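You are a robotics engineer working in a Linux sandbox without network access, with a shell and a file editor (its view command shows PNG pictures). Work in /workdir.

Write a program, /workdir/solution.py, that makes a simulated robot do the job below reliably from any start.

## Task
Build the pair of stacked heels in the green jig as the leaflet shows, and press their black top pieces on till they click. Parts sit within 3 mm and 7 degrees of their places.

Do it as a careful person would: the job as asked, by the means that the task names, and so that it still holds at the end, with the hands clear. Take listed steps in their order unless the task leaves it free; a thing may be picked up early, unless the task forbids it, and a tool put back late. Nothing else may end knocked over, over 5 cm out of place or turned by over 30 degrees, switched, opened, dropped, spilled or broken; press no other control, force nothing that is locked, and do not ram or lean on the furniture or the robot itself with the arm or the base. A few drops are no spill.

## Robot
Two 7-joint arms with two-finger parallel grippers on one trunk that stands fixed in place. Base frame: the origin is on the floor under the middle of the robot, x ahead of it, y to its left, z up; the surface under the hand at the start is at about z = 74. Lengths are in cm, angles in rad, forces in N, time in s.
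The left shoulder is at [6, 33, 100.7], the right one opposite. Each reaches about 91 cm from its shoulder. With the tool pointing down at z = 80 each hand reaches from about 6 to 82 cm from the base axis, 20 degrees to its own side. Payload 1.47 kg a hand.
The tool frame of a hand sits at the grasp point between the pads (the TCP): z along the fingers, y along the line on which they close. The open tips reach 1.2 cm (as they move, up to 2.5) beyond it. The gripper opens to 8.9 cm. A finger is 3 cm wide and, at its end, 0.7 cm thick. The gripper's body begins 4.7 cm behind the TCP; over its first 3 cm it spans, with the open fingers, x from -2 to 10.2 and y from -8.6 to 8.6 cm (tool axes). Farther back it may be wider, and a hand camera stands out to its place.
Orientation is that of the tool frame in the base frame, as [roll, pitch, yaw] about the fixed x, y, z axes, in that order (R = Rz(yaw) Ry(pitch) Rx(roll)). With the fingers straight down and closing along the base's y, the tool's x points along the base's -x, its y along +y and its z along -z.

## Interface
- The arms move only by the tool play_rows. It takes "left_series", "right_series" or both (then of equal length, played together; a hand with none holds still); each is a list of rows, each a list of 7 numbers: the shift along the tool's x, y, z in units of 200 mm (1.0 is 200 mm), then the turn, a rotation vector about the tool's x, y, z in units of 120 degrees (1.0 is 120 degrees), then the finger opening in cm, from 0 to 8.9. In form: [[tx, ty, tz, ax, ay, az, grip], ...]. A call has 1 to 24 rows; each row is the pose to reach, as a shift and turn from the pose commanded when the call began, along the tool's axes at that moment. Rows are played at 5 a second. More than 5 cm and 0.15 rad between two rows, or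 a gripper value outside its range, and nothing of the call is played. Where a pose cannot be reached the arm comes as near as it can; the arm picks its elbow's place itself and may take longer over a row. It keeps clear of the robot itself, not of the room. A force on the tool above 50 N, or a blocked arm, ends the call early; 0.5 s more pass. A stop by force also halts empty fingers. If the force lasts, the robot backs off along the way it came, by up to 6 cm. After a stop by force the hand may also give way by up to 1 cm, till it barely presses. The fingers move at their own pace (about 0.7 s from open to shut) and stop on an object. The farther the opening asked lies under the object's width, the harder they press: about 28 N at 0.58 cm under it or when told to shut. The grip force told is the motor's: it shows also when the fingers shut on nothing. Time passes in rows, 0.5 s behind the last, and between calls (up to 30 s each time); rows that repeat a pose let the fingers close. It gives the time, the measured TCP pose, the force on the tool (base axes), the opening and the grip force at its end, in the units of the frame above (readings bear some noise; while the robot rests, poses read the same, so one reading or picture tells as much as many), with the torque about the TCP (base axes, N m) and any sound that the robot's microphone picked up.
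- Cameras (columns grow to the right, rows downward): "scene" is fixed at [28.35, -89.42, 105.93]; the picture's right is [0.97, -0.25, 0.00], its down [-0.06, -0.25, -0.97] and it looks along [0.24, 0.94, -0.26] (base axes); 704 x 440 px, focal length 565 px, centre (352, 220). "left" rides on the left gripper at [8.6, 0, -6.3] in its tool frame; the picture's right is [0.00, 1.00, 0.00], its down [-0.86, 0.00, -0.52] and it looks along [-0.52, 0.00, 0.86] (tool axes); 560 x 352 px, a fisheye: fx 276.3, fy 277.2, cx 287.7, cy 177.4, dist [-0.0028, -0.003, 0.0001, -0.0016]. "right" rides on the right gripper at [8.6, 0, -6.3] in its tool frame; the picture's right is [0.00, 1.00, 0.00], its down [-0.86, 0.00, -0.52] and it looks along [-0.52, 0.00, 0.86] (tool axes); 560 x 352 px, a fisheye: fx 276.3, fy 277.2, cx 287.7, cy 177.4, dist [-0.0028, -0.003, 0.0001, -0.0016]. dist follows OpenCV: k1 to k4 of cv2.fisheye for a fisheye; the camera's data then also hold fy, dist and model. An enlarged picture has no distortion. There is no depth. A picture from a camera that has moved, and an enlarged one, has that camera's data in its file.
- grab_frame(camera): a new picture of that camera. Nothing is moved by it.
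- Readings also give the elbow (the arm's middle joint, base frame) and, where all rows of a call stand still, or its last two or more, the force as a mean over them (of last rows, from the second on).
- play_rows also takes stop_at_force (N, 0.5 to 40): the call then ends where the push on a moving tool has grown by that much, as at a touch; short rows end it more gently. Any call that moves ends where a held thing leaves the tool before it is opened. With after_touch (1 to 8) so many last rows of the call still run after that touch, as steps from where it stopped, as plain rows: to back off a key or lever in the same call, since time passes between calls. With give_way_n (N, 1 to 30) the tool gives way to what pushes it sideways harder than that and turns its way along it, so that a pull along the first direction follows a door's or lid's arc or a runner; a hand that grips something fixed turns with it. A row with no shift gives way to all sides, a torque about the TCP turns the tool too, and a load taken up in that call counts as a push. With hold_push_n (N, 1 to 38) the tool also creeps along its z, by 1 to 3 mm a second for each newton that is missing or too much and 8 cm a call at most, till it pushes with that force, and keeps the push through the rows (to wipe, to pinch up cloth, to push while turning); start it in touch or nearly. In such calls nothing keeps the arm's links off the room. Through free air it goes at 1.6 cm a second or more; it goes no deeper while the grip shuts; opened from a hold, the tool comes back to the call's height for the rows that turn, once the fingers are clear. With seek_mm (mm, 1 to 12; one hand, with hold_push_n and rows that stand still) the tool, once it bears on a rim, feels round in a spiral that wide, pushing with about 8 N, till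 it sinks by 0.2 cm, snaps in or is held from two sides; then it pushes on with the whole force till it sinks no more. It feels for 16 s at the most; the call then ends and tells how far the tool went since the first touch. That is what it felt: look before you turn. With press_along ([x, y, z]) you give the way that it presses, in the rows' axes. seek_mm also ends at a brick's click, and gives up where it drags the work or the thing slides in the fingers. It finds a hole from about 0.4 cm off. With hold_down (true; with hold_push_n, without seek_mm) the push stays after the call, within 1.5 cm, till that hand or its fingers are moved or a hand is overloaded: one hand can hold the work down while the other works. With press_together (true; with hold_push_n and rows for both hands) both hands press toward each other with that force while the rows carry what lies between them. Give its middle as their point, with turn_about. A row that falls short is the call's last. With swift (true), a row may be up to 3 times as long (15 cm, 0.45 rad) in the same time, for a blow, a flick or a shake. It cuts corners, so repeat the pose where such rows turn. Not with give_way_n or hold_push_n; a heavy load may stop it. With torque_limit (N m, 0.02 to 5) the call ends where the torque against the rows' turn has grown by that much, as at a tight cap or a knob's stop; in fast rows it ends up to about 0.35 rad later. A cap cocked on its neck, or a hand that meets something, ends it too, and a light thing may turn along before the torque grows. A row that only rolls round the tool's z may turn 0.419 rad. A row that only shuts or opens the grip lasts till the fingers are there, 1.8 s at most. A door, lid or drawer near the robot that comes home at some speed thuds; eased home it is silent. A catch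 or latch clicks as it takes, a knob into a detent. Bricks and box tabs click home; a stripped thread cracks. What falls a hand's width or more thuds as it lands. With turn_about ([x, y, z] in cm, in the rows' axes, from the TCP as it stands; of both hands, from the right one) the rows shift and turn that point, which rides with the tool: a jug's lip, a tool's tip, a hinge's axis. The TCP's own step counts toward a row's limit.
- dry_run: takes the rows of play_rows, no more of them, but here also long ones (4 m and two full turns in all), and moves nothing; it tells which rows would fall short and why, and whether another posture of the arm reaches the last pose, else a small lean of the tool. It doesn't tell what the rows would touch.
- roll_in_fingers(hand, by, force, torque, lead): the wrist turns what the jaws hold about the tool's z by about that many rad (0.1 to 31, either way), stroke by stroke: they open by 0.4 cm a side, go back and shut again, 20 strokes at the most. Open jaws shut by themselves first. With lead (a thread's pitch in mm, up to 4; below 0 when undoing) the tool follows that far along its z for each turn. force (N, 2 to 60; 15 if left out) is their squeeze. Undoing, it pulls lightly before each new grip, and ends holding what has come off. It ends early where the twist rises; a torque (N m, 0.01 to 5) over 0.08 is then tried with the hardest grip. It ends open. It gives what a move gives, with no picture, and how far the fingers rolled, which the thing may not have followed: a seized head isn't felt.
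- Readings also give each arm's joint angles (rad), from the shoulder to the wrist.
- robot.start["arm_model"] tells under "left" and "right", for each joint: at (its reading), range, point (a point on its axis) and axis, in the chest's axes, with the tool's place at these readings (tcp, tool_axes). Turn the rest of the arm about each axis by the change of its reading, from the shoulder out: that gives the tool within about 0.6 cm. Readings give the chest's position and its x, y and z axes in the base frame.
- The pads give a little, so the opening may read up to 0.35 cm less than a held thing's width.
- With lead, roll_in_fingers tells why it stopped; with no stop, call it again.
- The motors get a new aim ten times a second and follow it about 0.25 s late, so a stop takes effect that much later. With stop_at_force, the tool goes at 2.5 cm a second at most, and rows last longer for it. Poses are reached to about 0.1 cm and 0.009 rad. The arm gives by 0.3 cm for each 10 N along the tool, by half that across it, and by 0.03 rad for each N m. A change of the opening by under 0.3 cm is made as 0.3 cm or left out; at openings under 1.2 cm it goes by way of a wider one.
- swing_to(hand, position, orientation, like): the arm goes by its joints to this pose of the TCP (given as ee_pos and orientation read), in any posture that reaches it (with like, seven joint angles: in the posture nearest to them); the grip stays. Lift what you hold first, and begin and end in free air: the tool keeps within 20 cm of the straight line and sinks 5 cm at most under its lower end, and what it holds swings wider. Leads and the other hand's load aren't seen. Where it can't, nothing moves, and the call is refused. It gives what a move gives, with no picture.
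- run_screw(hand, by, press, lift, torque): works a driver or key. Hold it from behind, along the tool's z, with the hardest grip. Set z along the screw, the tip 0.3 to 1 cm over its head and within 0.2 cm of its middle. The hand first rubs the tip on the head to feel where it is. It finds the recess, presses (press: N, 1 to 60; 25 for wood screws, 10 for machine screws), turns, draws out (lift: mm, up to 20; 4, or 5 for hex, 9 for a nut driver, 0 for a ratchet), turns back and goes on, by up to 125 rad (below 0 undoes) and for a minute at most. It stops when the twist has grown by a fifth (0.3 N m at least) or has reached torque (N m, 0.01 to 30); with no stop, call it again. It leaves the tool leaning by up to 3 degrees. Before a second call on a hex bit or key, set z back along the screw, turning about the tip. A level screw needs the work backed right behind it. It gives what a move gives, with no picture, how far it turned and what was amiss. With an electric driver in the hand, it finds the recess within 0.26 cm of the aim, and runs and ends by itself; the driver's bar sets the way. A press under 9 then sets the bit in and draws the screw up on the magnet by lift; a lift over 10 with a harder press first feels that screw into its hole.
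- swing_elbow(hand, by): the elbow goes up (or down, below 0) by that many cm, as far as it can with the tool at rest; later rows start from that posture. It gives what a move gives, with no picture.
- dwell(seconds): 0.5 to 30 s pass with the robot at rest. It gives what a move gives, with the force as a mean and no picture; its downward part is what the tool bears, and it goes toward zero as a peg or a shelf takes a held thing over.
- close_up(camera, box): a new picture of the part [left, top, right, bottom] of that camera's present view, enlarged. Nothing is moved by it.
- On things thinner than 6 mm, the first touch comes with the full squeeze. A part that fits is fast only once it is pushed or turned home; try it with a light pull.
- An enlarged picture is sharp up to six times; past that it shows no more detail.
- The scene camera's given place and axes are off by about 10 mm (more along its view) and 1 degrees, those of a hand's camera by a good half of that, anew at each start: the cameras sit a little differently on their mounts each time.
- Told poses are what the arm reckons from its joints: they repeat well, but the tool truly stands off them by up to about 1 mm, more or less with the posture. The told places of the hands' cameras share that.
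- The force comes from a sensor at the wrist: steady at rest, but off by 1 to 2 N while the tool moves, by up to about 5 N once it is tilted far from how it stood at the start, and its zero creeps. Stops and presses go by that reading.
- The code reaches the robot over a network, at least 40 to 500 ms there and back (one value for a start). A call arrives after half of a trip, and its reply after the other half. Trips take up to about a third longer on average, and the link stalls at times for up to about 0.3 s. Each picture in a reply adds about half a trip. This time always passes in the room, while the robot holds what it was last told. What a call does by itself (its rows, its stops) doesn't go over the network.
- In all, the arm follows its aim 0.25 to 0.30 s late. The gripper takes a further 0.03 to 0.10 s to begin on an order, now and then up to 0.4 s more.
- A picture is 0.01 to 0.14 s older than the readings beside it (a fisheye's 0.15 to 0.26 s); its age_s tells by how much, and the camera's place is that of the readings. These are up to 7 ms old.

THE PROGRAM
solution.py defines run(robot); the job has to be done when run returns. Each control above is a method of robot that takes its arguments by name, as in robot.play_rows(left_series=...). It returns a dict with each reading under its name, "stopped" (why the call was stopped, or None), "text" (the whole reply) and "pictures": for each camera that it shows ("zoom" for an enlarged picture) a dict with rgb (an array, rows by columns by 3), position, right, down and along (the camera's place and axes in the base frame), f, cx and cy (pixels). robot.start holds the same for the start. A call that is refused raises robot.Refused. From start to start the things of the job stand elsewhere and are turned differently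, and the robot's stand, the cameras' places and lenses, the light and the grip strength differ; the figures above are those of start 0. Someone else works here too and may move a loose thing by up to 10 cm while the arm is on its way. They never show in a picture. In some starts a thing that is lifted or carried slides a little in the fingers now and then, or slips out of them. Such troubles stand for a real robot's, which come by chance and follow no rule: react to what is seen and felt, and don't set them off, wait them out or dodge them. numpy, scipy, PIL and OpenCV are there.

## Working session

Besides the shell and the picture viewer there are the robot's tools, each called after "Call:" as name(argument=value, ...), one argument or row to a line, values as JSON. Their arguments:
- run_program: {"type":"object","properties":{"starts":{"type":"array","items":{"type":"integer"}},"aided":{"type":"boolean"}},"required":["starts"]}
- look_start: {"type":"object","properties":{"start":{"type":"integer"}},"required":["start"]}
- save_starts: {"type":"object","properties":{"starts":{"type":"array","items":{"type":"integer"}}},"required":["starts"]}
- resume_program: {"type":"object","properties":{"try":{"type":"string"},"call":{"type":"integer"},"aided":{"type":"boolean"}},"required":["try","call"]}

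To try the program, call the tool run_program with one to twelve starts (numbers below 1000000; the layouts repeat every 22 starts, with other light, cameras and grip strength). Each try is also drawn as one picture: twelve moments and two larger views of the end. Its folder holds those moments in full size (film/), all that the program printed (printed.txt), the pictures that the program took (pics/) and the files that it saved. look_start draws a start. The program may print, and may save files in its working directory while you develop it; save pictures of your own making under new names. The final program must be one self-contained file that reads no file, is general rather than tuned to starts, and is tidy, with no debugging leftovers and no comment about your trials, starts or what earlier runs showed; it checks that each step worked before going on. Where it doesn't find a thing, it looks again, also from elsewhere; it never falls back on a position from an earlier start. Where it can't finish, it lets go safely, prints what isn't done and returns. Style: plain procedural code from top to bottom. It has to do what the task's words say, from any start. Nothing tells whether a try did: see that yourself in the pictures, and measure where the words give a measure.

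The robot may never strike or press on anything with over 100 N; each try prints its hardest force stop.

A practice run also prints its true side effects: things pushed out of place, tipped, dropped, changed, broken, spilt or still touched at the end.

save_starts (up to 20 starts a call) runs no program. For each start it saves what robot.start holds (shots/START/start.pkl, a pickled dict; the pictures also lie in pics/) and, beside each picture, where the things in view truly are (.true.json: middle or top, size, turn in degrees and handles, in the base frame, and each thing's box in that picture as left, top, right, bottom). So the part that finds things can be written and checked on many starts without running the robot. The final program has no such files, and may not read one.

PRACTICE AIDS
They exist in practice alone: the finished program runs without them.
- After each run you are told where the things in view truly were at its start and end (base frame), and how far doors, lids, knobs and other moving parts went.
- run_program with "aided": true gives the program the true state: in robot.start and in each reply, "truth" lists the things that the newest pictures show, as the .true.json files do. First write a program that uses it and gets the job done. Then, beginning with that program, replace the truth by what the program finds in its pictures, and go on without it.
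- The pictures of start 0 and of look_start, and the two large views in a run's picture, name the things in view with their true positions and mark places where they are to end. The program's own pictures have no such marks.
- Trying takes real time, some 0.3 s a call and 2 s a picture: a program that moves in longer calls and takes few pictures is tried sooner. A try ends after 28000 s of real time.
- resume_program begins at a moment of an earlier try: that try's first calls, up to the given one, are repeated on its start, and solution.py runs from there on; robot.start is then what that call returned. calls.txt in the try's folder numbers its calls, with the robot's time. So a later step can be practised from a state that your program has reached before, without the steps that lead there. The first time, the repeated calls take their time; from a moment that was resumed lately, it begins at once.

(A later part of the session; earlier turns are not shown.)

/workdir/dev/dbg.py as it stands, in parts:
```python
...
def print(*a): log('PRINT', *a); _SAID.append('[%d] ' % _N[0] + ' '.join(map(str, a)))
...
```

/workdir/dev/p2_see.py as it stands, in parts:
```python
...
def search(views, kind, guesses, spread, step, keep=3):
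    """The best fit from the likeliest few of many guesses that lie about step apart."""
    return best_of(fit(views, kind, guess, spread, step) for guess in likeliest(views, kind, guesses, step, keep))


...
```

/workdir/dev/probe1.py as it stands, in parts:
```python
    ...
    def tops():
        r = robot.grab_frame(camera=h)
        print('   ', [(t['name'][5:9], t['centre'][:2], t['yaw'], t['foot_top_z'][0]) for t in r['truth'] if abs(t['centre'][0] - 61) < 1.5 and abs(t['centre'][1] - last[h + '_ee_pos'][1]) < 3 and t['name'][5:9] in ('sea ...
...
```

Call:
resume_program(
  try="023_start67",
  call=263,
  aided=true,
)

```text
start 67: the program ran to its end; ended at 625 s after 2 calls; force stops 0; side effects: none; picture: runs/025_start67/film.png
truly, at the start (base frame, cm): heel seat middle [74.3, -17.4, 74.7], turned 113.0 degrees; heel dowel middle [74.1, 10.6, 76.9], turned -61.0 degrees; heel dowel middle [76.6, 6.3, 76.9], turned -61.0 degrees; heel lift middle [48.1, -2.0, 74.5], turned -159.0 degrees; heel lift middle [55.8, 7.1, 74.5], turned -11.0 degrees; heel lift middle [79.3, -6.2, 74.5], turned 102.0 degrees; heel seat middle [53.3, -40.6, 74.7], turned -71.0 degrees; heel dowel middle [65.8, -32.7, 76.9], turned -67.0 degrees; heel dowel middle [67.8, -37.4, 76.9], turned -67.0 degrees; heel lift middle [79.2, -27.4, 74.5], turned 86.0 degrees; heel lift middle [48.4, -29.5, 74.5], turned 151.0 degrees; heel lift middle [75.9, -52.3, 74.5], turned 171.0 degrees; top piece middle [40.4, 7.3, 74.5], turned -74.0 degrees; top piece middle [77.6, -40.9, 74.5], turned -80.0 degrees; dowel holder middle [66.8, -35.1, 75.0], turned -67.0 degrees; dowel holder middle [75.3, 8.5, 75.0], turned -61.0 degrees
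truly, at the end (base frame, cm): heel seat middle [61.1, -9.1, 75.7], turned -90.0 degrees; heel dowel middle [60.7, -10.1, 77.7], turned -102.0 degrees; heel dowel middle [60.7, -7.9, 77.7], turned -120.0 degrees; heel lift middle [61.3, -21.0, 77.0], turned -90.0 degrees; heel lift middle [61.0, -9.0, 78.0], turned -90.0 degrees; heel lift middle [60.9, -9.0, 79.0], turned -88.0 degrees; heel seat middle [61.3, -21.0, 75.7], turned -90.0 degrees; heel dowel middle [60.9, -22.1, 77.7], turned -46.0 degrees; heel dowel middle [60.9, -19.9, 77.7], turned -136.0 degrees; heel lift middle [61.1, -9.0, 77.0], turned -90.0 degrees; heel lift middle [61.2, -21.0, 78.0], turned -89.0 degrees; heel lift middle [61.1, -21.0, 79.0], turned -89.0 degrees; top piece middle [60.8, -9.1, 80.1], turned -90.0 degrees; top piece middle [61.3, -21.0, 80.4], turned -90.0 degrees; dowel holder middle [66.8, -35.0, 75.0], turned -67.0 degrees; dowel holder middle [75.4, 8.6, 75.0], turned -61.0 degrees
[60.22, -20.99, 83.13] [-3.128, -0.586, -0.003] [-0.4, -0.3, 0.0] [0.05, -0.08, 0.03] 6.19
[('lift', [61.3, -21.0, 77.0], 0), ('seat', [61.3, -21.0, 75.7], 0), ('dowe', [60.9, -22.1, 77.7], 1), ('dowe', [60.9, -19.9, 77.7], 1), ('lift', [61.2, -21.0, 78.0], 0), ('lift', [61.1, -21.0, 79.0], 0), ('iece', [61.3, -21.0, 80.4], 8), ('lift', [61.3, -21.0, 77.0], 0), ('seat', [61.3, -21.0, 75.7], 0), ('dowe', [60.9, -22.1, 77.7], 1), ('dowe', [60.9, -19.9, 77.7], 1), ('lift', [61.2, -21.0, 78.0], 0), ('lift', [61.1, -21.0, 79.0], 0), ('iece', [61.3, -21.0, 80.4], 8)]
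```

Call:
resume_program(
  try="023_start67",
  call=266,
  aided=true,
)

```text
start 67: the program ran to its end; ended at 636 s after 2 calls; force stops 0; side effects: heel top2 is still touched; picture: runs/026_start67/film.png
truly, at the start (base frame, cm): heel seat middle [74.3, -17.4, 74.7], turned 113.0 degrees; heel dowel middle [74.1, 10.6, 76.9], turned -61.0 degrees; heel dowel middle [76.6, 6.3, 76.9], turned -61.0 degrees; heel lift middle [48.1, -2.0, 74.5], turned -159.0 degrees; heel lift middle [55.8, 7.1, 74.5], turned -11.0 degrees; heel lift middle [79.3, -6.2, 74.5], turned 102.0 degrees; heel seat middle [53.3, -40.6, 74.7], turned -71.0 degrees; heel dowel middle [65.8, -32.7, 76.9], turned -67.0 degrees; heel dowel middle [67.8, -37.4, 76.9], turned -67.0 degrees; heel lift middle [79.2, -27.4, 74.5], turned 86.0 degrees; heel lift middle [48.4, -29.5, 74.5], turned 151.0 degrees; heel lift middle [75.9, -52.3, 74.5], turned 171.0 degrees; top piece middle [40.4, 7.3, 74.5], turned -74.0 degrees; top piece middle [77.6, -40.9, 74.5], turned -80.0 degrees; dowel holder middle [66.8, -35.1, 75.0], turned -67.0 degrees; dowel holder middle [75.3, 8.5, 75.0], turned -61.0 degrees
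truly, at the end (base frame, cm): heel seat middle [61.1, -9.1, 75.7], turned -90.0 degrees; heel lift middle [61.3, -21.0, 77.0], turned -90.0 degrees; heel lift middle [61.0, -9.0, 78.0], turned -90.0 degrees; heel lift middle [60.9, -9.0, 79.0], turned -88.0 degrees; heel seat middle [61.3, -21.0, 75.7], turned -90.0 degrees; heel dowel middle [61.0, -19.9, 77.7], turned -135.0 degrees; heel lift middle [61.1, -9.0, 77.0], turned -90.0 degrees; heel lift middle [61.3, -21.0, 78.0], turned -90.0 degrees; heel lift middle [61.3, -21.0, 79.0], turned -90.0 degrees; top piece middle [60.8, -9.1, 80.1], turned -90.0 degrees; top piece middle [61.5, -21.1, 80.5], turned -89.0 degrees; dowel holder middle [66.8, -35.0, 75.0], turned -67.0 degrees; dowel holder middle [75.4, 8.6, 75.0], turned -61.0 degrees; leaflet middle [96.0, -21.7, 87.3], turned -94.0 degrees
[60.83, -20.95, 83.43] [-3.14, 0.0, 1.567] [-0.7, 0.1, 1.6] [0.01, -0.07, 0.01] 0.0
[('lift', [61.3, -21.0, 77.0], 0), ('seat', [61.3, -21.0, 75.7], 0), ('dowe', [61.0, -19.9, 77.7], 3), ('lift', [61.3, -21.0, 78.0], 0), ('lift', [61.3, -21.0, 79.0], 0), ('iece', [61.5, -21.1, 80.5], 0), ('et', [96.0, -21.7, 87.3], 0), ('lift', [61.3, -21.0, 77.0], 0), ('seat', [61.3, -21.0, 75.7], 0), ('dowe', [61.0, -19.9, 77.7], 3), ('lift', [61.3, -21.0, 78.0], 0), ('lift', [61.3, -21.0, 79.0], 0), ('iece', [61.5, -21.1, 80.5], 0), ('et', [96.0, -21.7, 87.3], 0)]
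```

```bash
cd /workdir
cat > solution.py <<'EOF'
def run(robot):
    s = robot.start
    print(s['right_ee_pos'], s['right_orientation'], s['right_finger_gap'])
    r2 = robot.grab_frame(camera='right')
    print([(t['name'][5:9], t['centre'], t['yaw'], t['tilt']) for t in r2['truth'] if 'iece' in t['name']])
EOF
for f in runs/0{15,18,19,20,22}_*/log.txt; do awk -v f=$f '/===== press/{p=1; printf "\n%s ", substr(f,6,11); next} /===== /{p=0} p && (/stop=5/||/hold=12 /||/hold=22 /||/heard/) && !s[$0]++ { if (match($0,/\[[0-9.]+, -?[0-9.]+, [0-9.]+\] F/)) {printf "%s%s ", substr($0,RSTART,RLENGTH-2), (/heard/?"*":"")}; if(/heard/) p=0 }' $f; done | cut -c1-120; echo; grep -h "feel top" runs/0{15,18,19,20,22}_*/log.txt | sed 's/.*feel top//' | tr '\n' ' '; echo; grep -h "\] load" runs/0{15,18,19,20,22}_*/log.txt | grep " top " | cut -c1-190
```

```text
015_start0/ [60.84, 6.06, 83.07] [60.85, 6.06, 83.04] [60.82, 6.09, 83.02] [60.77, 6.06, 82.94]* 
015_start0/ [60.8, -5.92, 83.08] [60.78, -5.9, 83.06] [60.77, -5.91, 83.04] [60.71, -5.92, 82.95]* 
015_start11 [60.86, -21.04, 83.15] [60.87, -21.05, 83.12] [60.85, -21.06, 83.08] [60.8, -21.09, 82.98]* 
015_start11 [60.81, -9.1, 83.16] [60.8, -9.11, 83.12] [60.75, -9.06, 83.01]* 
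015_start3/ [60.89, -9.12, 83.14] [60.89, -9.17, 83.12] [60.87, -9.22, 83.11] [60.79, -9.22, 83.0]* 
015_start3/ [60.92, -21.03, 83.13] [60.93, -21.02, 83.1] [60.93, -21.05, 83.0]* 
015_start9/ [60.95, -4.03, 83.12] [60.97, -3.99, 83.09] [60.92, -3.97, 82.96]* 
015_start9/ [60.91, -15.98, 83.12] [60.91, -15.97, 83.1] [60.89, -15.94, 83.07] [60.84, -15.94, 82.97]* 
018_start32 [60.81, -6.06, 83.07] [60.83, -6.05, 83.04] [60.81, -6.05, 83.02] [60.75, -6.1, 82.9]* 
018_start32 [60.7, 5.93, 83.06] [60.71, 5.95, 83.03] [60.69, 5.94, 82.89]* 
018_start33 [60.72, -8.99, 83.06] [60.81, -8.94, 83.03] [60.77, -8.95, 83.01] [60.76, -8.97, 82.9]* 
018_start33 [60.71, -20.95, 83.08] [60.75, -20.96, 83.04] [60.75, -20.99, 82.99] [60.71, -21.03, 82.92]* 
018_start44 [60.83, 6.05, 83.12] [60.88, 5.95, 83.09] [60.92, 5.92, 83.08] [60.87, 5.92, 82.97]* 
019_start45 [60.79, -8.91, 83.08] [60.79, -8.88, 83.04] [60.75, -8.89, 82.92]* 
019_start45 [60.81, -20.98, 83.08] [60.82, -20.92, 83.05] [60.79, -20.92, 82.93]* 
019_start49 [60.77, -5.95, 83.13] [60.76, -5.94, 83.1] [60.75, -5.97, 83.08] [60.73, -6.0, 82.97]* 
019_start49 [60.75, 5.96, 83.12] [60.77, 6.0, 83.09] [60.71, 6.04, 83.03] [60.69, 6.0, 82.97]* 
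019_start51 [60.75, -4.18, 83.12] [60.77, -4.21, 83.09] [60.72, -4.22, 83.05] [60.7, -4.23, 82.96]* 
019_start51 [60.78, -16.05, 83.08] [60.81, -16.01, 83.05] [60.77, -15.99, 82.92]* 
020_start47 [60.82, -9.11, 83.11] [60.8, -9.15, 83.07] [60.73, -9.15, 82.96]* 
020_start47 [61.06, -21.13, 83.36] [61.06, -21.13, 83.33] [61.02, -21.13, 83.31] [60.95, -21.15, 83.2]* 
020_start48 [60.82, 3.93, 83.15] [60.85, 3.96, 83.12] [60.81, 3.96, 83.01]* 
020_start48 [60.74, 15.98, 83.07] [60.79, 15.95, 83.04] [60.79, 15.96, 83.02] [60.74, 15.99, 82.9]* 
020_start50 [65.8, -10.93, 83.18] [65.8, -10.86, 83.15] [65.75, -10.84, 83.01]* 
020_start50 [65.82, 1.0, 83.14] [65.92, 0.95, 83.1] [65.9, 0.95, 83.08] [65.84, 0.95, 82.99]* 
020_start52 [65.79, -15.98, 83.11] [65.84, -15.97, 83.08] [65.84, -15.95, 83.06] [65.78, -15.95, 82.97]* 
020_start52 [65.81, -3.94, 83.12] [65.83, -3.95, 83.1] [65.81, -3.95, 83.08] [65.79, -3.95, 83.03]* 
020_start53 [60.77, -3.9, 83.1] [60.78, -3.9, 83.07] [60.75, -3.91, 83.03] [60.72, -3.9, 82.94]* 
020_start53 [60.8, -15.94, 83.1] [60.83, -15.91, 83.06] [60.76, -15.92, 82.96]* 
020_start54 [60.84, -5.96, 83.15] [60.86, -5.96, 83.13] [60.79, -5.92, 83.02]* 
020_start54 [60.8, 6.02, 83.14] [60.81, 6.06, 83.11] [60.77, 6.0, 82.99]* 
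022_start55 [60.84, -20.92, 83.18] [60.85, -20.91, 83.15] [60.84, -20.91, 83.15] [60.84, -20.91, 83.15] [60.84, -20.9, 8
022_start55 [60.85, -19.96, 83.44] [60.93, -19.92, 83.41] [60.94, -19.89, 83.37] [60.87, -19.62, 83.07]* 
022_start55 [60.85, -8.97, 83.11] [60.85, -9.0, 83.08] [60.79, -8.99, 82.98]* 
022_start66 [60.85, 6.01, 83.06] [60.86, 5.96, 83.03] [60.83, 5.96, 83.03] [60.87, 5.96, 83.04] [60.86, 5.96, 83.04] [60
022_start66 [60.9, 6.93, 83.34] [60.93, 6.96, 83.31] [60.95, 7.03, 83.26] [60.89, 7.1, 83.09]* 
022_start66 [60.83, -6.03, 83.06] [60.86, -6.04, 83.04] [60.84, -6.03, 83.02] [60.78, -6.06, 82.9]* 
022_start68 [65.86, -16.01, 83.15] [65.85, -15.94, 83.12] [65.85, -15.93, 83.12] [65.85, -15.95, 83.12] [65.84, -15.94, 
022_start68 [65.84, -14.98, 83.38] [65.93, -14.99, 83.37] [65.95, -14.91, 83.31] [65.92, -14.85, 83.14]* 
022_start68 [65.79, -3.94, 83.1] [65.78, -3.99, 83.08] [65.78, -3.98, 83.02] [65.76, -4.01, 82.96]* 
022_start72 [65.86, -11.12, 83.13] [65.84, -11.13, 83.1] [65.84, -11.14, 83.1] [65.84, -11.14, 83.1] [65.84, -11.15, 83.
022_start72 [65.88, -10.19, 83.38] [65.98, -10.14, 83.33] [66.03, -10.09, 83.29] [65.97, -10.01, 83.13]* 
022_start72 [65.77, 0.79, 83.11] [65.81, 0.82, 83.08] [65.76, 0.86, 82.96]* 

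 True [ 0.04 -0.05  0.2 ]  True [0.05 0.05 0.12]  True [0.03 0.03 0.18]  True [ 0.03 -0.02  0.25]  True [0.02 0.01 0.17]  True [ 0.04 -0.02  0.19]  True [0.02 0.04 0.17]  True [0.05 0.02 0.19]  True [-0.01  0.06  0.19]  EXC [-0.01  0.01  7.02]  True [ 0.   -0.01  0.22]  EXC [0.05 3.79 7.01]  True [0.02 0.03 0.27]  EXC [-0.08  0.11  6.95]  EXC [-0.21  4.69  7.09]  EXC [-3.3  -0.06  6.34]  EXC [-0.01 -3.02  6.98]  EXC [-0.02  2.73  7.09]  True [0.01 0.02 0.22]  True [0.04 0.02 0.19]  EXC [0.03 0.08 5.83]  True [0.06 0.03 0.12]  EXC [-0.03 -0.43  7.02]  EXC [-0.   -0.01  6.  ]  True [ 0.05 -0.05  0.2 ]  True [ 0.03 -0.03  0.18]  True [-0.01  0.03  0.21]  True [0.01 0.07 0.15]  True [-0.04 -0.01  0.22]  True [0.05 0.02 0.12]  True [0.   0.02 0.25]  True [ 0.01 -0.02  0.17]  True [-0.02 -0.09  0.2 ]  True [ 0.05 -0.    0.2 ]  True [ 0.03 -0.02  0.14]  True [0.02 0.05 0.31]  True [0.01 0.02 0.18]  True [0.04 0.02 0.14]  True [0.06 0.04 0.18]  True [0.03 0.02 0.16]  True [ 0.03 -0.04  0.22]  True [0.08 0.02 0.24]  True [0.05 0.   0.24]  True [ 0.04 -0.    0.12]  True [0.05 0.06 0.16]  True [-0.   -0.03  0.16]  True [ 0.02 -0.01  0.27]  True [-0.   -0.01  0.3 ]  False [ 0.02 -0.02  0.42]  True [ 0.06 -0.01  0.3 ] 
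[294 743] load (-0.11 0.02 0.04 | -0.1 -0.4 -0.3) top 0.80 (61.24 11.22 82.43 | -0.2 -0.1 -90.3) iece[61.0, 11.2, 81.9] y-90.0 t0
[331 844] load (-0.09 -0.05 0.06 | -0.3 0.5 -0.3) top 0.65 top 0.67 (61.16 -0.92 82.55 | -0.3 0.6 -90.3) iece[61.0, -1.0, 82.1] y-90.0 t1
[231 576] load (0.13 -0.04 -0.00 | -0.1 0.2 -0.1) top 0.77 (61.13 -26.22 82.51 | -0.2 0.1 -90.2) iece[60.9, -26.2, 82.0] y-90.0 t0
[264 659] load (0.01 -0.05 -0.08 | -0.1 0.3 -0.6) top 0.78 (60.43 -13.47 82.45 | -0.2 0.3 -90.7) iece[60.2, -13.5, 81.8] y-90.0 t0
[231 546] load (0.05 -0.02 0.03 | -0.1 -0.6 -0.5) top 0.81 (61.21 -4.08 82.45 | 0.0 -0.3 -90.4) iece[61.0, -4.0, 81.9] y-90.0 t0
[253 607] load (-0.00 0.01 0.00 | 0.0 -0.0 -0.3) top 0.75 (61.24 -26.03 82.54 | 0.0 0.3 -90.1) iece[60.9, -26.0, 82.0] y-90.0 t1
[272 673] load (0.08 0.05 0.03 | -0.1 -0.2 -0.1) top 0.76 (61.27 -9.15 82.49 | 0.1 -0.2 -90.0) iece[61.0, -9.2, 82.0] y-90.0 t0
[292 723] load (-0.09 -0.01 0.07 | -0.3 0.3 -0.0) top 0.74 (61.18 -10.95 82.48 | -0.3 0.3 -90.0) iece[60.9, -10.9, 82.0] y-90.0 t0
[392 1082] load (0.10 -0.02 -0.04 | -0.2 0.1 -0.0) top 0.66 top 0.67 (61.24 -11.29 82.43 | -0.2 0.2 -90.2) iece[61.1, -11.3, 81.9] y-90.0 t0
[418 1154] load (0.04 0.02 -0.01 | -0.3 0.4 0.8) top 0.68 top 0.65 (61.24 0.78 82.42 | -0.1 0.3 -89.0) iece[61.1, 0.8, 81.9] y-89.0 t0
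[473 1239] load (-0.04 -0.02 -0.03 | 0.0 -0.0 -0.6) top 0.68 top 0.67 (61.12 -13.93 82.43 | 0.1 -0.1 -90.8) iece[61.0, -13.9, 81.9] y-90.0 t1
[549 1456] load (-0.19 -0.05 -0.00 | -0.2 -0.6 0.0) top 0.67 top 0.69 (61.13 -15.78 82.46 | -0.1 -0.5 -90.0) iece[61.0, -15.7, 81.9] y-90.0 t0
[624 1671] load (-0.06 -0.05 -0.01 | -0.2 -0.4 -0.4) top 0.71 (61.17 -15.89 82.50 | -0.3 -0.7 -90.3) iece[61.1, -15.8, 81.9] y-90.0 t0
[350 861] load (-0.04 -0.08 0.01 | -0.2 -0.2 0.2) top 0.76 (61.10 11.07 82.45 | -0.2 -0.1 -89.6) iece[60.9, 11.0, 81.9] y-90.0 t0
[385 958] load (-0.03 -0.12 0.11 | 0.1 -0.0 0.2) top 0.81 (61.01 -0.90 82.59 | 0.1 -0.1 -89.6) iece[60.8, -0.9, 82.1] y-89.0 t0
[445 1338] load (-0.04 -0.17 -1.00 | -18.5 0.1 0.9) top 0.64 top 0.69 (56.04 -21.01 81.56 | -18.4 0.4 -89.2) iece[55.9, -21.1, 82.0] y-89.0 t1
[461 1369] load (-0.10 -0.04 -0.02 | -0.6 -0.8 0.5) top 0.61 top 0.64 (61.19 -13.95 82.47 | -0.5 -0.8 -89.7) iece[61.0, -14.0, 82.0] y-90.0 t1
[523 1558] load (-0.09 -0.03 0.04 | -0.2 -0.2 -0.4) top 0.77 (61.19 -16.04 82.58 | -0.0 -0.3 -90.5) iece[61.0, -16.1, 82.0] y-90.0 t0
[622 1943] load (-0.22 -0.07 -0.07 | 0.1 0.8 0.4) top 0.63 top 0.65 (61.18 -13.76 82.44 | 0.1 0.8 -89.5) iece[61.0, -13.9, 81.9] y-90.0 t0
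[711 2252] load (-0.12 0.00 -0.07 | 0.1 0.5 -0.1) top 0.67 top 0.61 (61.20 -25.91 82.39 | -0.1 0.4 -89.9) iece[61.0, -26.0, 81.9] y-90.0 t0
[417 1141] load (-0.14 -0.10 -0.08 | -0.5 0.3 0.4) top 0.77 (60.99 -10.79 82.46 | -0.8 0.6 -89.7) iece[60.8, -10.9, 81.9] y-90.0 t1
[490 1388] load (-0.08 -0.09 0.07 | -0.2 -1.3 0.2) top 0.78 (61.09 11.17 82.67 | -0.1 -1.4 -89.9) iece[60.9, 11.1, 82.2] y-89.0 t2
[412 1056] load (0.01 0.03 -0.01 | -0.0 0.5 -0.6) top 0.72 (61.11 -9.17 82.48 | 0.1 0.4 -90.5) iece[60.8, -9.2, 82.0] y-90.0 t1
[429 1095] load (0.04 0.03 0.04 | -0.0 -0.6 -0.3) top 0.82 (61.21 0.82 82.53 | 0.0 -0.6 -90.5) iece[61.0, 1.0, 82.0] y-90.0 t0
[490 1250] load (-0.04 0.04 -0.02 | -0.2 0.1 -0.4) top 0.78 (61.20 -21.14 82.47 | -0.2 0.2 -90.3) iece[60.9, -21.1, 82.0] y-90.0 t0
[231 546] load (0.13 -0.09 -0.02 | -0.2 -0.2 -0.1) top 0.79 (61.01 -4.25 82.48 | -0.3 -0.2 -90.2) iece[60.8, -4.2, 82.0] y-90.0 t0
[256 613] load (-0.03 -0.12 -0.04 | 0.2 -0.2 -0.3) top 0.69 top 0.65 (61.01 -26.02 82.43 | 0.2 -0.2 -90.3) iece[60.7, -25.9, 81.9] y-90.0 t0
[269 660] load (0.11 -0.09 0.02 | -0.3 0.0 0.1) top 0.79 (61.02 8.84 82.50 | -0.5 0.0 -89.8) iece[60.8, 8.9, 82.0] y-90.0 t1
[295 731] load (0.06 -0.09 -0.02 | -0.1 -0.1 -0.1) top 0.66 top 0.57 (60.98 10.85 82.42 | -0.3 -0.3 -90.2) iece[60.8, 10.8, 81.9] y-90.0 t1
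[246 602] load (-0.06 -0.03 0.06 | 0.0 -0.2 0.4) top 0.78 (66.13 -5.94 82.51 | 0.4 -0.2 -89.3) iece[65.9, -6.1, 82.1] y-90.0 t1
[272 675] load (-0.07 0.04 0.03 | -0.0 -0.2 0.1) top 0.71 (66.25 -3.94 82.50 | -0.1 -0.1 -90.2) iece[66.0, -4.0, 81.9] y-90.0 t0
[271 709] load (-0.05 -0.03 0.04 | -0.0 -0.4 0.5) top 0.65 top 0.62 (66.17 -20.94 82.60 | 0.2 -0.5 -89.7) iece[66.0, -21.0, 82.1] y-90.0 t1
[299 783] load (-0.09 -0.05 0.03 | -0.1 -0.6 0.2) top 0.68 top 0.57 (64.64 -7.89 82.45 | -0.2 -0.4 -90.0) iece[64.4, -8.0, 81.9] y-90.0 t1
[243 558] load (0.13 0.02 -0.01 | 0.1 0.2 -0.4) top 0.75 (61.19 -9.25 82.42 | 0.3 0.1 -90.5) iece[61.0, -9.4, 81.9] y-90.0 t1
[270 625] load (0.11 -0.03 0.01 | -0.3 -0.1 -0.3) top 0.75 (61.17 -11.18 82.50 | -0.2 -0.2 -90.2) iece[61.0, -11.3, 82.0] y-91.0 t0
[266 782] load (-0.11 -0.11 -0.08 | -0.0 0.3 -0.2) top 0.74 (61.11 -10.85 82.31 | -0.1 0.4 -90.4) iece[60.9, -11.0, 81.7] y-90.0 t0
[289 848] load (0.00 -0.09 0.08 | -0.0 -0.4 0.1) top 0.70 (61.07 1.06 82.59 | -0.3 -0.4 -89.8) iece[60.9, 1.0, 82.1] y-90.0 t1
[237 573] load (-0.13 -0.06 -0.00 | 0.0 -0.3 -0.0) top 0.73 (61.19 -25.80 82.49 | -0.1 -0.2 -90.0) iece[60.9, -25.9, 82.0] y-90.0 t0
[266 647] load (-0.05 0.02 -0.02 | 0.2 0.0 -0.3) top 0.75 (61.22 -25.91 82.51 | 0.0 0.0 -90.4) iece[60.9, -26.0, 82.0] y-90.0 t0
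[296 731] load (-0.13 -0.04 0.04 | -0.1 -0.1 0.0) top 0.83 (61.17 -3.79 82.57 | -0.2 -0.2 -89.9) iece[60.9, -3.9, 82.1] y-90.0 t0
[238 570] load (0.08 0.01 0.05 | -0.3 -0.5 -0.6) top 0.78 (61.22 10.98 82.53 | -0.4 -0.3 -90.4) iece[60.9, 11.0, 82.0] y-90.0 t1
[267 647] load (-0.03 0.05 0.04 | 0.1 0.3 -0.1) top 0.72 (61.28 1.07 82.48 | -0.3 0.3 -89.8) iece[61.0, 1.1, 82.0] y-90.0 t0
[294 717] load (0.00 0.01 0.01 | -0.3 -0.4 -0.1) top 0.83 (61.27 -0.97 82.50 | -0.4 -0.6 -90.0) iece[61.0, -0.9, 81.9] y-90.0 t0
[247 576] load (-0.05 -0.04 0.02 | -0.1 -0.1 0.3) top 0.68 top 0.64 (66.18 -20.87 82.56 | -0.1 -0.2 -90.0) iece[65.9, -20.9, 82.1] y-90.0 t0
[275 643] load (-0.03 0.02 0.04 | 0.2 -0.3 -0.3) top 0.75 (66.24 -20.89 82.53 | 0.0 -0.2 -90.2) iece[65.9, -20.9, 82.1] y-90.0 t0
[302 711] load (0.11 -0.05 -0.01 | -0.2 -0.4 0.1) top 0.83 (66.11 0.95 82.47 | 0.1 -0.3 -89.9) iece[65.9, 1.0, 81.9] y-90.0 t0
[260 606] load (0.05 -0.06 -0.05 | -0.2 -0.3 0.3) top 0.79 (66.03 -6.15 82.29 | -0.2 -0.6 -89.5) iece[65.8, -6.0, 81.7] y-90.0 t0
[289 678] load (-0.06 0.04 0.01 | 0.1 0.3 -0.6) top 0.69 top 0.57 (66.19 -16.04 82.54 | -0.1 0.1 -90.8) iece[65.9, -15.9, 82.0] y-90.0 t0
[318 750] load (-0.19 0.02 -0.24 | 1.4 -12.3 0.7) top 0.60 top 0.60 top 0.68 top 0.73 (66.12 -3.97 82.23 | 1.2 -12.3 -89.4) 
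[323 758] load (0.26 -0.03 0.20 | -0.8 12.5 -0.3) top 0.55 top 0.87 (63.50 -2.76 82.69 | -0.7 12.8 -90.3) iece[63.3, -2.6, 82.1] y-91.0 t13
```

Call:
resume_program(
  try="023_start67",
  call=258,
  aided=true,
)

```text
start 67: the program ran to its end; ended at 615 s after 1 calls; force stops 0; side effects: heel top2 is still touched; picture: runs/027_start67/film.png
truly, at the start (base frame, cm): heel seat middle [74.3, -17.4, 74.7], turned 113.0 degrees; heel dowel middle [74.1, 10.6, 76.9], turned -61.0 degrees; heel dowel middle [76.6, 6.3, 76.9], turned -61.0 degrees; heel lift middle [48.1, -2.0, 74.5], turned -159.0 degrees; heel lift middle [55.8, 7.1, 74.5], turned -11.0 degrees; heel lift middle [79.3, -6.2, 74.5], turned 102.0 degrees; heel seat middle [53.3, -40.6, 74.7], turned -71.0 degrees; heel dowel middle [65.8, -32.7, 76.9], turned -67.0 degrees; heel dowel middle [67.8, -37.4, 76.9], turned -67.0 degrees; heel lift middle [79.2, -27.4, 74.5], turned 86.0 degrees; heel lift middle [48.4, -29.5, 74.5], turned 151.0 degrees; heel lift middle [75.9, -52.3, 74.5], turned 171.0 degrees; top piece middle [40.4, 7.3, 74.5], turned -74.0 degrees; top piece middle [77.6, -40.9, 74.5], turned -80.0 degrees; dowel holder middle [66.8, -35.1, 75.0], turned -67.0 degrees; dowel holder middle [75.3, 8.5, 75.0], turned -61.0 degrees
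truly, at the end (base frame, cm): heel seat middle [61.1, -9.1, 75.7], turned -90.0 degrees; heel dowel middle [60.7, -10.1, 77.7], turned -102.0 degrees; heel dowel middle [60.7, -7.9, 77.7], turned -120.0 degrees; heel lift middle [61.3, -21.0, 77.0], turned -90.0 degrees; heel lift middle [61.0, -9.0, 78.0], turned -90.0 degrees; heel lift middle [60.9, -9.0, 79.0], turned -88.0 degrees; heel seat middle [61.3, -21.0, 75.7], turned -90.0 degrees; heel dowel middle [60.9, -22.1, 77.7], turned -46.0 degrees; heel dowel middle [60.9, -19.9, 77.7], turned -136.0 degrees; heel lift middle [61.1, -9.0, 77.0], turned -90.0 degrees; heel lift middle [61.2, -21.0, 78.0], turned -89.0 degrees; heel lift middle [61.1, -21.0, 79.0], turned -89.0 degrees; top piece middle [60.8, -9.1, 80.1], turned -90.0 degrees; top piece middle [56.0, -21.0, 82.0], turned -90.0 degrees; dowel holder middle [66.8, -35.0, 75.0], turned -67.0 degrees; dowel holder middle [75.4, 8.6, 75.0], turned -61.0 degrees
[56.22, -21.0, 84.29] [3.138, -0.171, 0.0] 4.39
[('iece', [60.8, -9.1, 80.1], -90.0, 0), ('iece', [56.0, -21.0, 82.0], -90.0, 1)]
```

```bash
cd /workdir
python3 - <<'EOF'
import re,glob,numpy as np
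for f in sorted(glob.glob('/workdir/runs/0[12][0-9]_*/log.txt')):
    if f.split('/')[-2]<'015': continue
    for l in open(f):
        m=re.search(r'\[(\d+) \d+\] load \((.*?) \| (.*?)\) (.*?) \((.*?) \| (.*?)\) ?(.*)',l)
        if not m: continue
        d=np.array(m[2].split(),float); a=np.array(m[3].split(),float)
        if np.abs(a).max()>2.5 or np.abs(d).max()>0.3: print(f.split('/')[-2][:3]+'/'+f.split('/')[-2][9:],m[1],d,a,m[4],'| est',m[5],'/',m[6],'|',m[7][:70])
EOF
python3 dev/show.py 019_start45 445 s=1; cp /tmp/a.png /tmp/a1.png; python3 dev/show.py 022_start72 316 318 s=1; python3 -c "
import cv2,numpy as np
cv2.imwrite('/tmp/a.png',np.hstack([cv2.imread('/tmp/a1.png'),cv2.imread('/tmp/a.png')]))"
```

```text
015/0 218 [ 0.69  0.06 -0.13] [ 0.1  0.7 -0.4] brown 0.17 brown 0.78 | est 61.30 -1.59 82.34 / 0.3 0.6 -90.5 | lift[61.3, -1.7, 81.9] y-90.0 t1
017/28 85 [ 0.37 -0.01  0.01] [-0.2  0.3 -0.4] seat 0.85 | est 66.21 -6.44 83.03 / -0.2 0.5 -90.1 | seat[66.2, -6.3, 82.2] y-90.0 t1
018/32 331 [ 0.06  0.05 -0.12] [ 4.5  0.  -1.9] red 0.77 | est 56.36 5.80 82.39 / 4.5 0.1 -92.2 | lift[56.3, 5.9, 82.0] y-92.0 t5
019/45 445 [-0.04 -0.17 -1.  ] [-18.5   0.1   0.9] top 0.64 top 0.69 | est 56.04 -21.01 81.56 / -18.4 0.4 -89.2 | iece[55.9, -21.1, 82.0] y-89.0 t1
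020/48 93 [ 0.54 -0.06 -0.1 ] [-0.1  1.6 -0.5] seat 0.39 seat 0.90 | est 60.99 10.40 82.86 / -0.4 1.7 -90.4 | seat[61.1, 10.4, 82.1] y-90.0 t2
020/48 193 [-0.23  0.02 -0.46] [ 0.9  5.7 -0.2] tan 0.25 tan 0.83 | est 61.08 -0.76 82.06 / 1.0 5.6 -90.1 | lift[61.0, -0.7, 81.5] y-90.0 t5
020/54 190 [ 0.36  0.02 -0.09] [-0.1 -0.7 -0.1] brown 0.32 brown 0.83 | est 61.19 -1.28 82.42 / -0.1 -0.6 -90.1 | lift[61.2, -1.4, 81.9] y-90.0 t0
022/72 70 [ 0.69  0.   -0.09] [-0.1  1.5 -0.3] seat 0.37 seat 0.85 | est 66.15 -6.89 82.91 / 0.2 1.6 -90.2 | seat[66.2, -6.7, 82.1] y-90.0 t2
022/72 318 [-0.19  0.02 -0.24] [  1.4 -12.3   0.7] top 0.60 top 0.60 top 0.68 top 0.73 | est 66.12 -3.97 82.23 / 1.2 -12.3 -89.4 | 
022/72 323 [ 0.26 -0.03  0.2 ] [-0.8 12.5 -0.3] top 0.55 top 0.87 | est 63.50 -2.76 82.69 / -0.7 12.8 -90.3 | iece[63.3, -2.6, 82.1] y-91.0 t13
```

View /tmp/a.png

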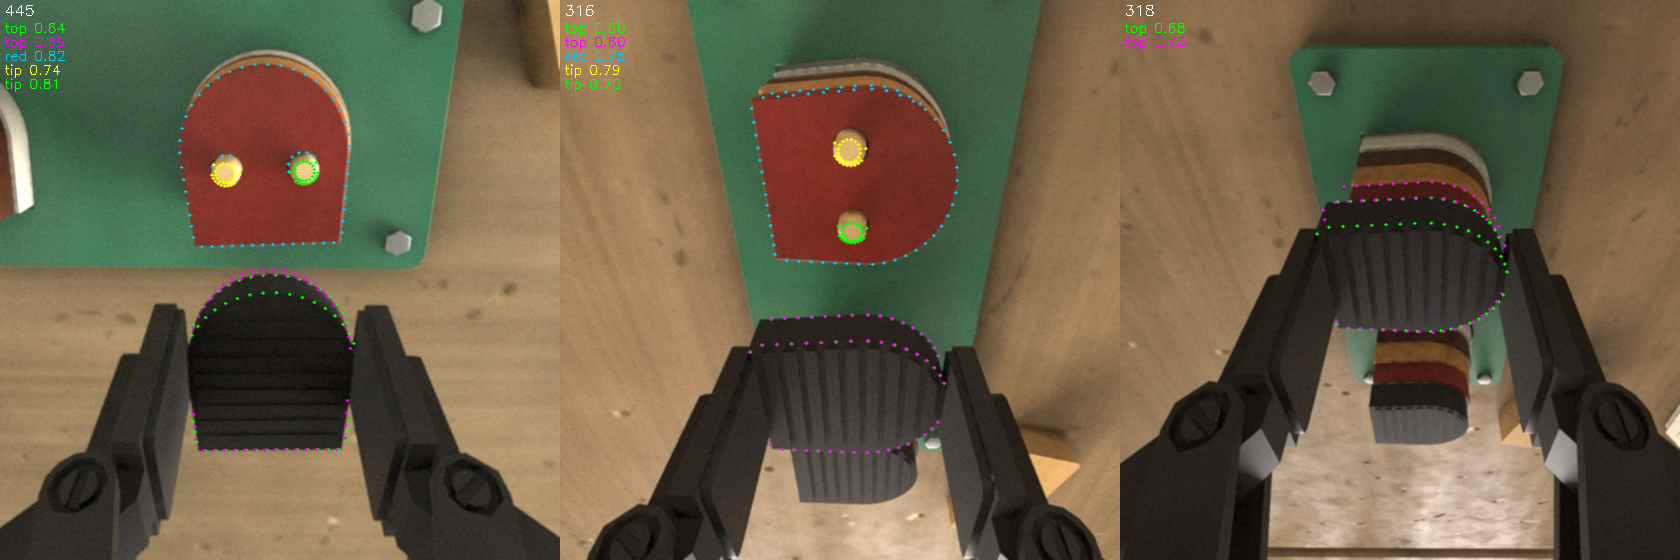

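```bash
cd /workdir; ls; ls dev; wc -l dev/p*.py
```

```text
dev
pics
runs
shots
solution.py
start0
bak
build.sh
col.py
dbg.py
e1.py
e2.py
e3.py
e4.py
e5.py
e6.py
ed.py
f_all.py
f_dowel.py
f_drop.py
f_edge.py
f_flip.py
f_press.py
final.sh
geo1.py
geo2.py
layouts.pkl
lg.sh
lib0.py
lib1.py
mk_layouts.py
old
p.sh
p1_base.py
p2_see.py
p3_move.py
p4_survey.py
p5_plan.py
p6_handle.py
p9_main.py
probe1.py
show.py
stats.py
t_cal.py
t_dowel.py
t_find.py
t_plan.py
t_sits.py
t_stray.py
view1.py
  207 dev/p1_base.py
  456 dev/p2_see.py
  249 dev/p3_move.py
   98 dev/p4_survey.py
  244 dev/p5_plan.py
  265 dev/p6_handle.py
  160 dev/p9_main.py
   19 dev/probe1.py
 1698 total
```

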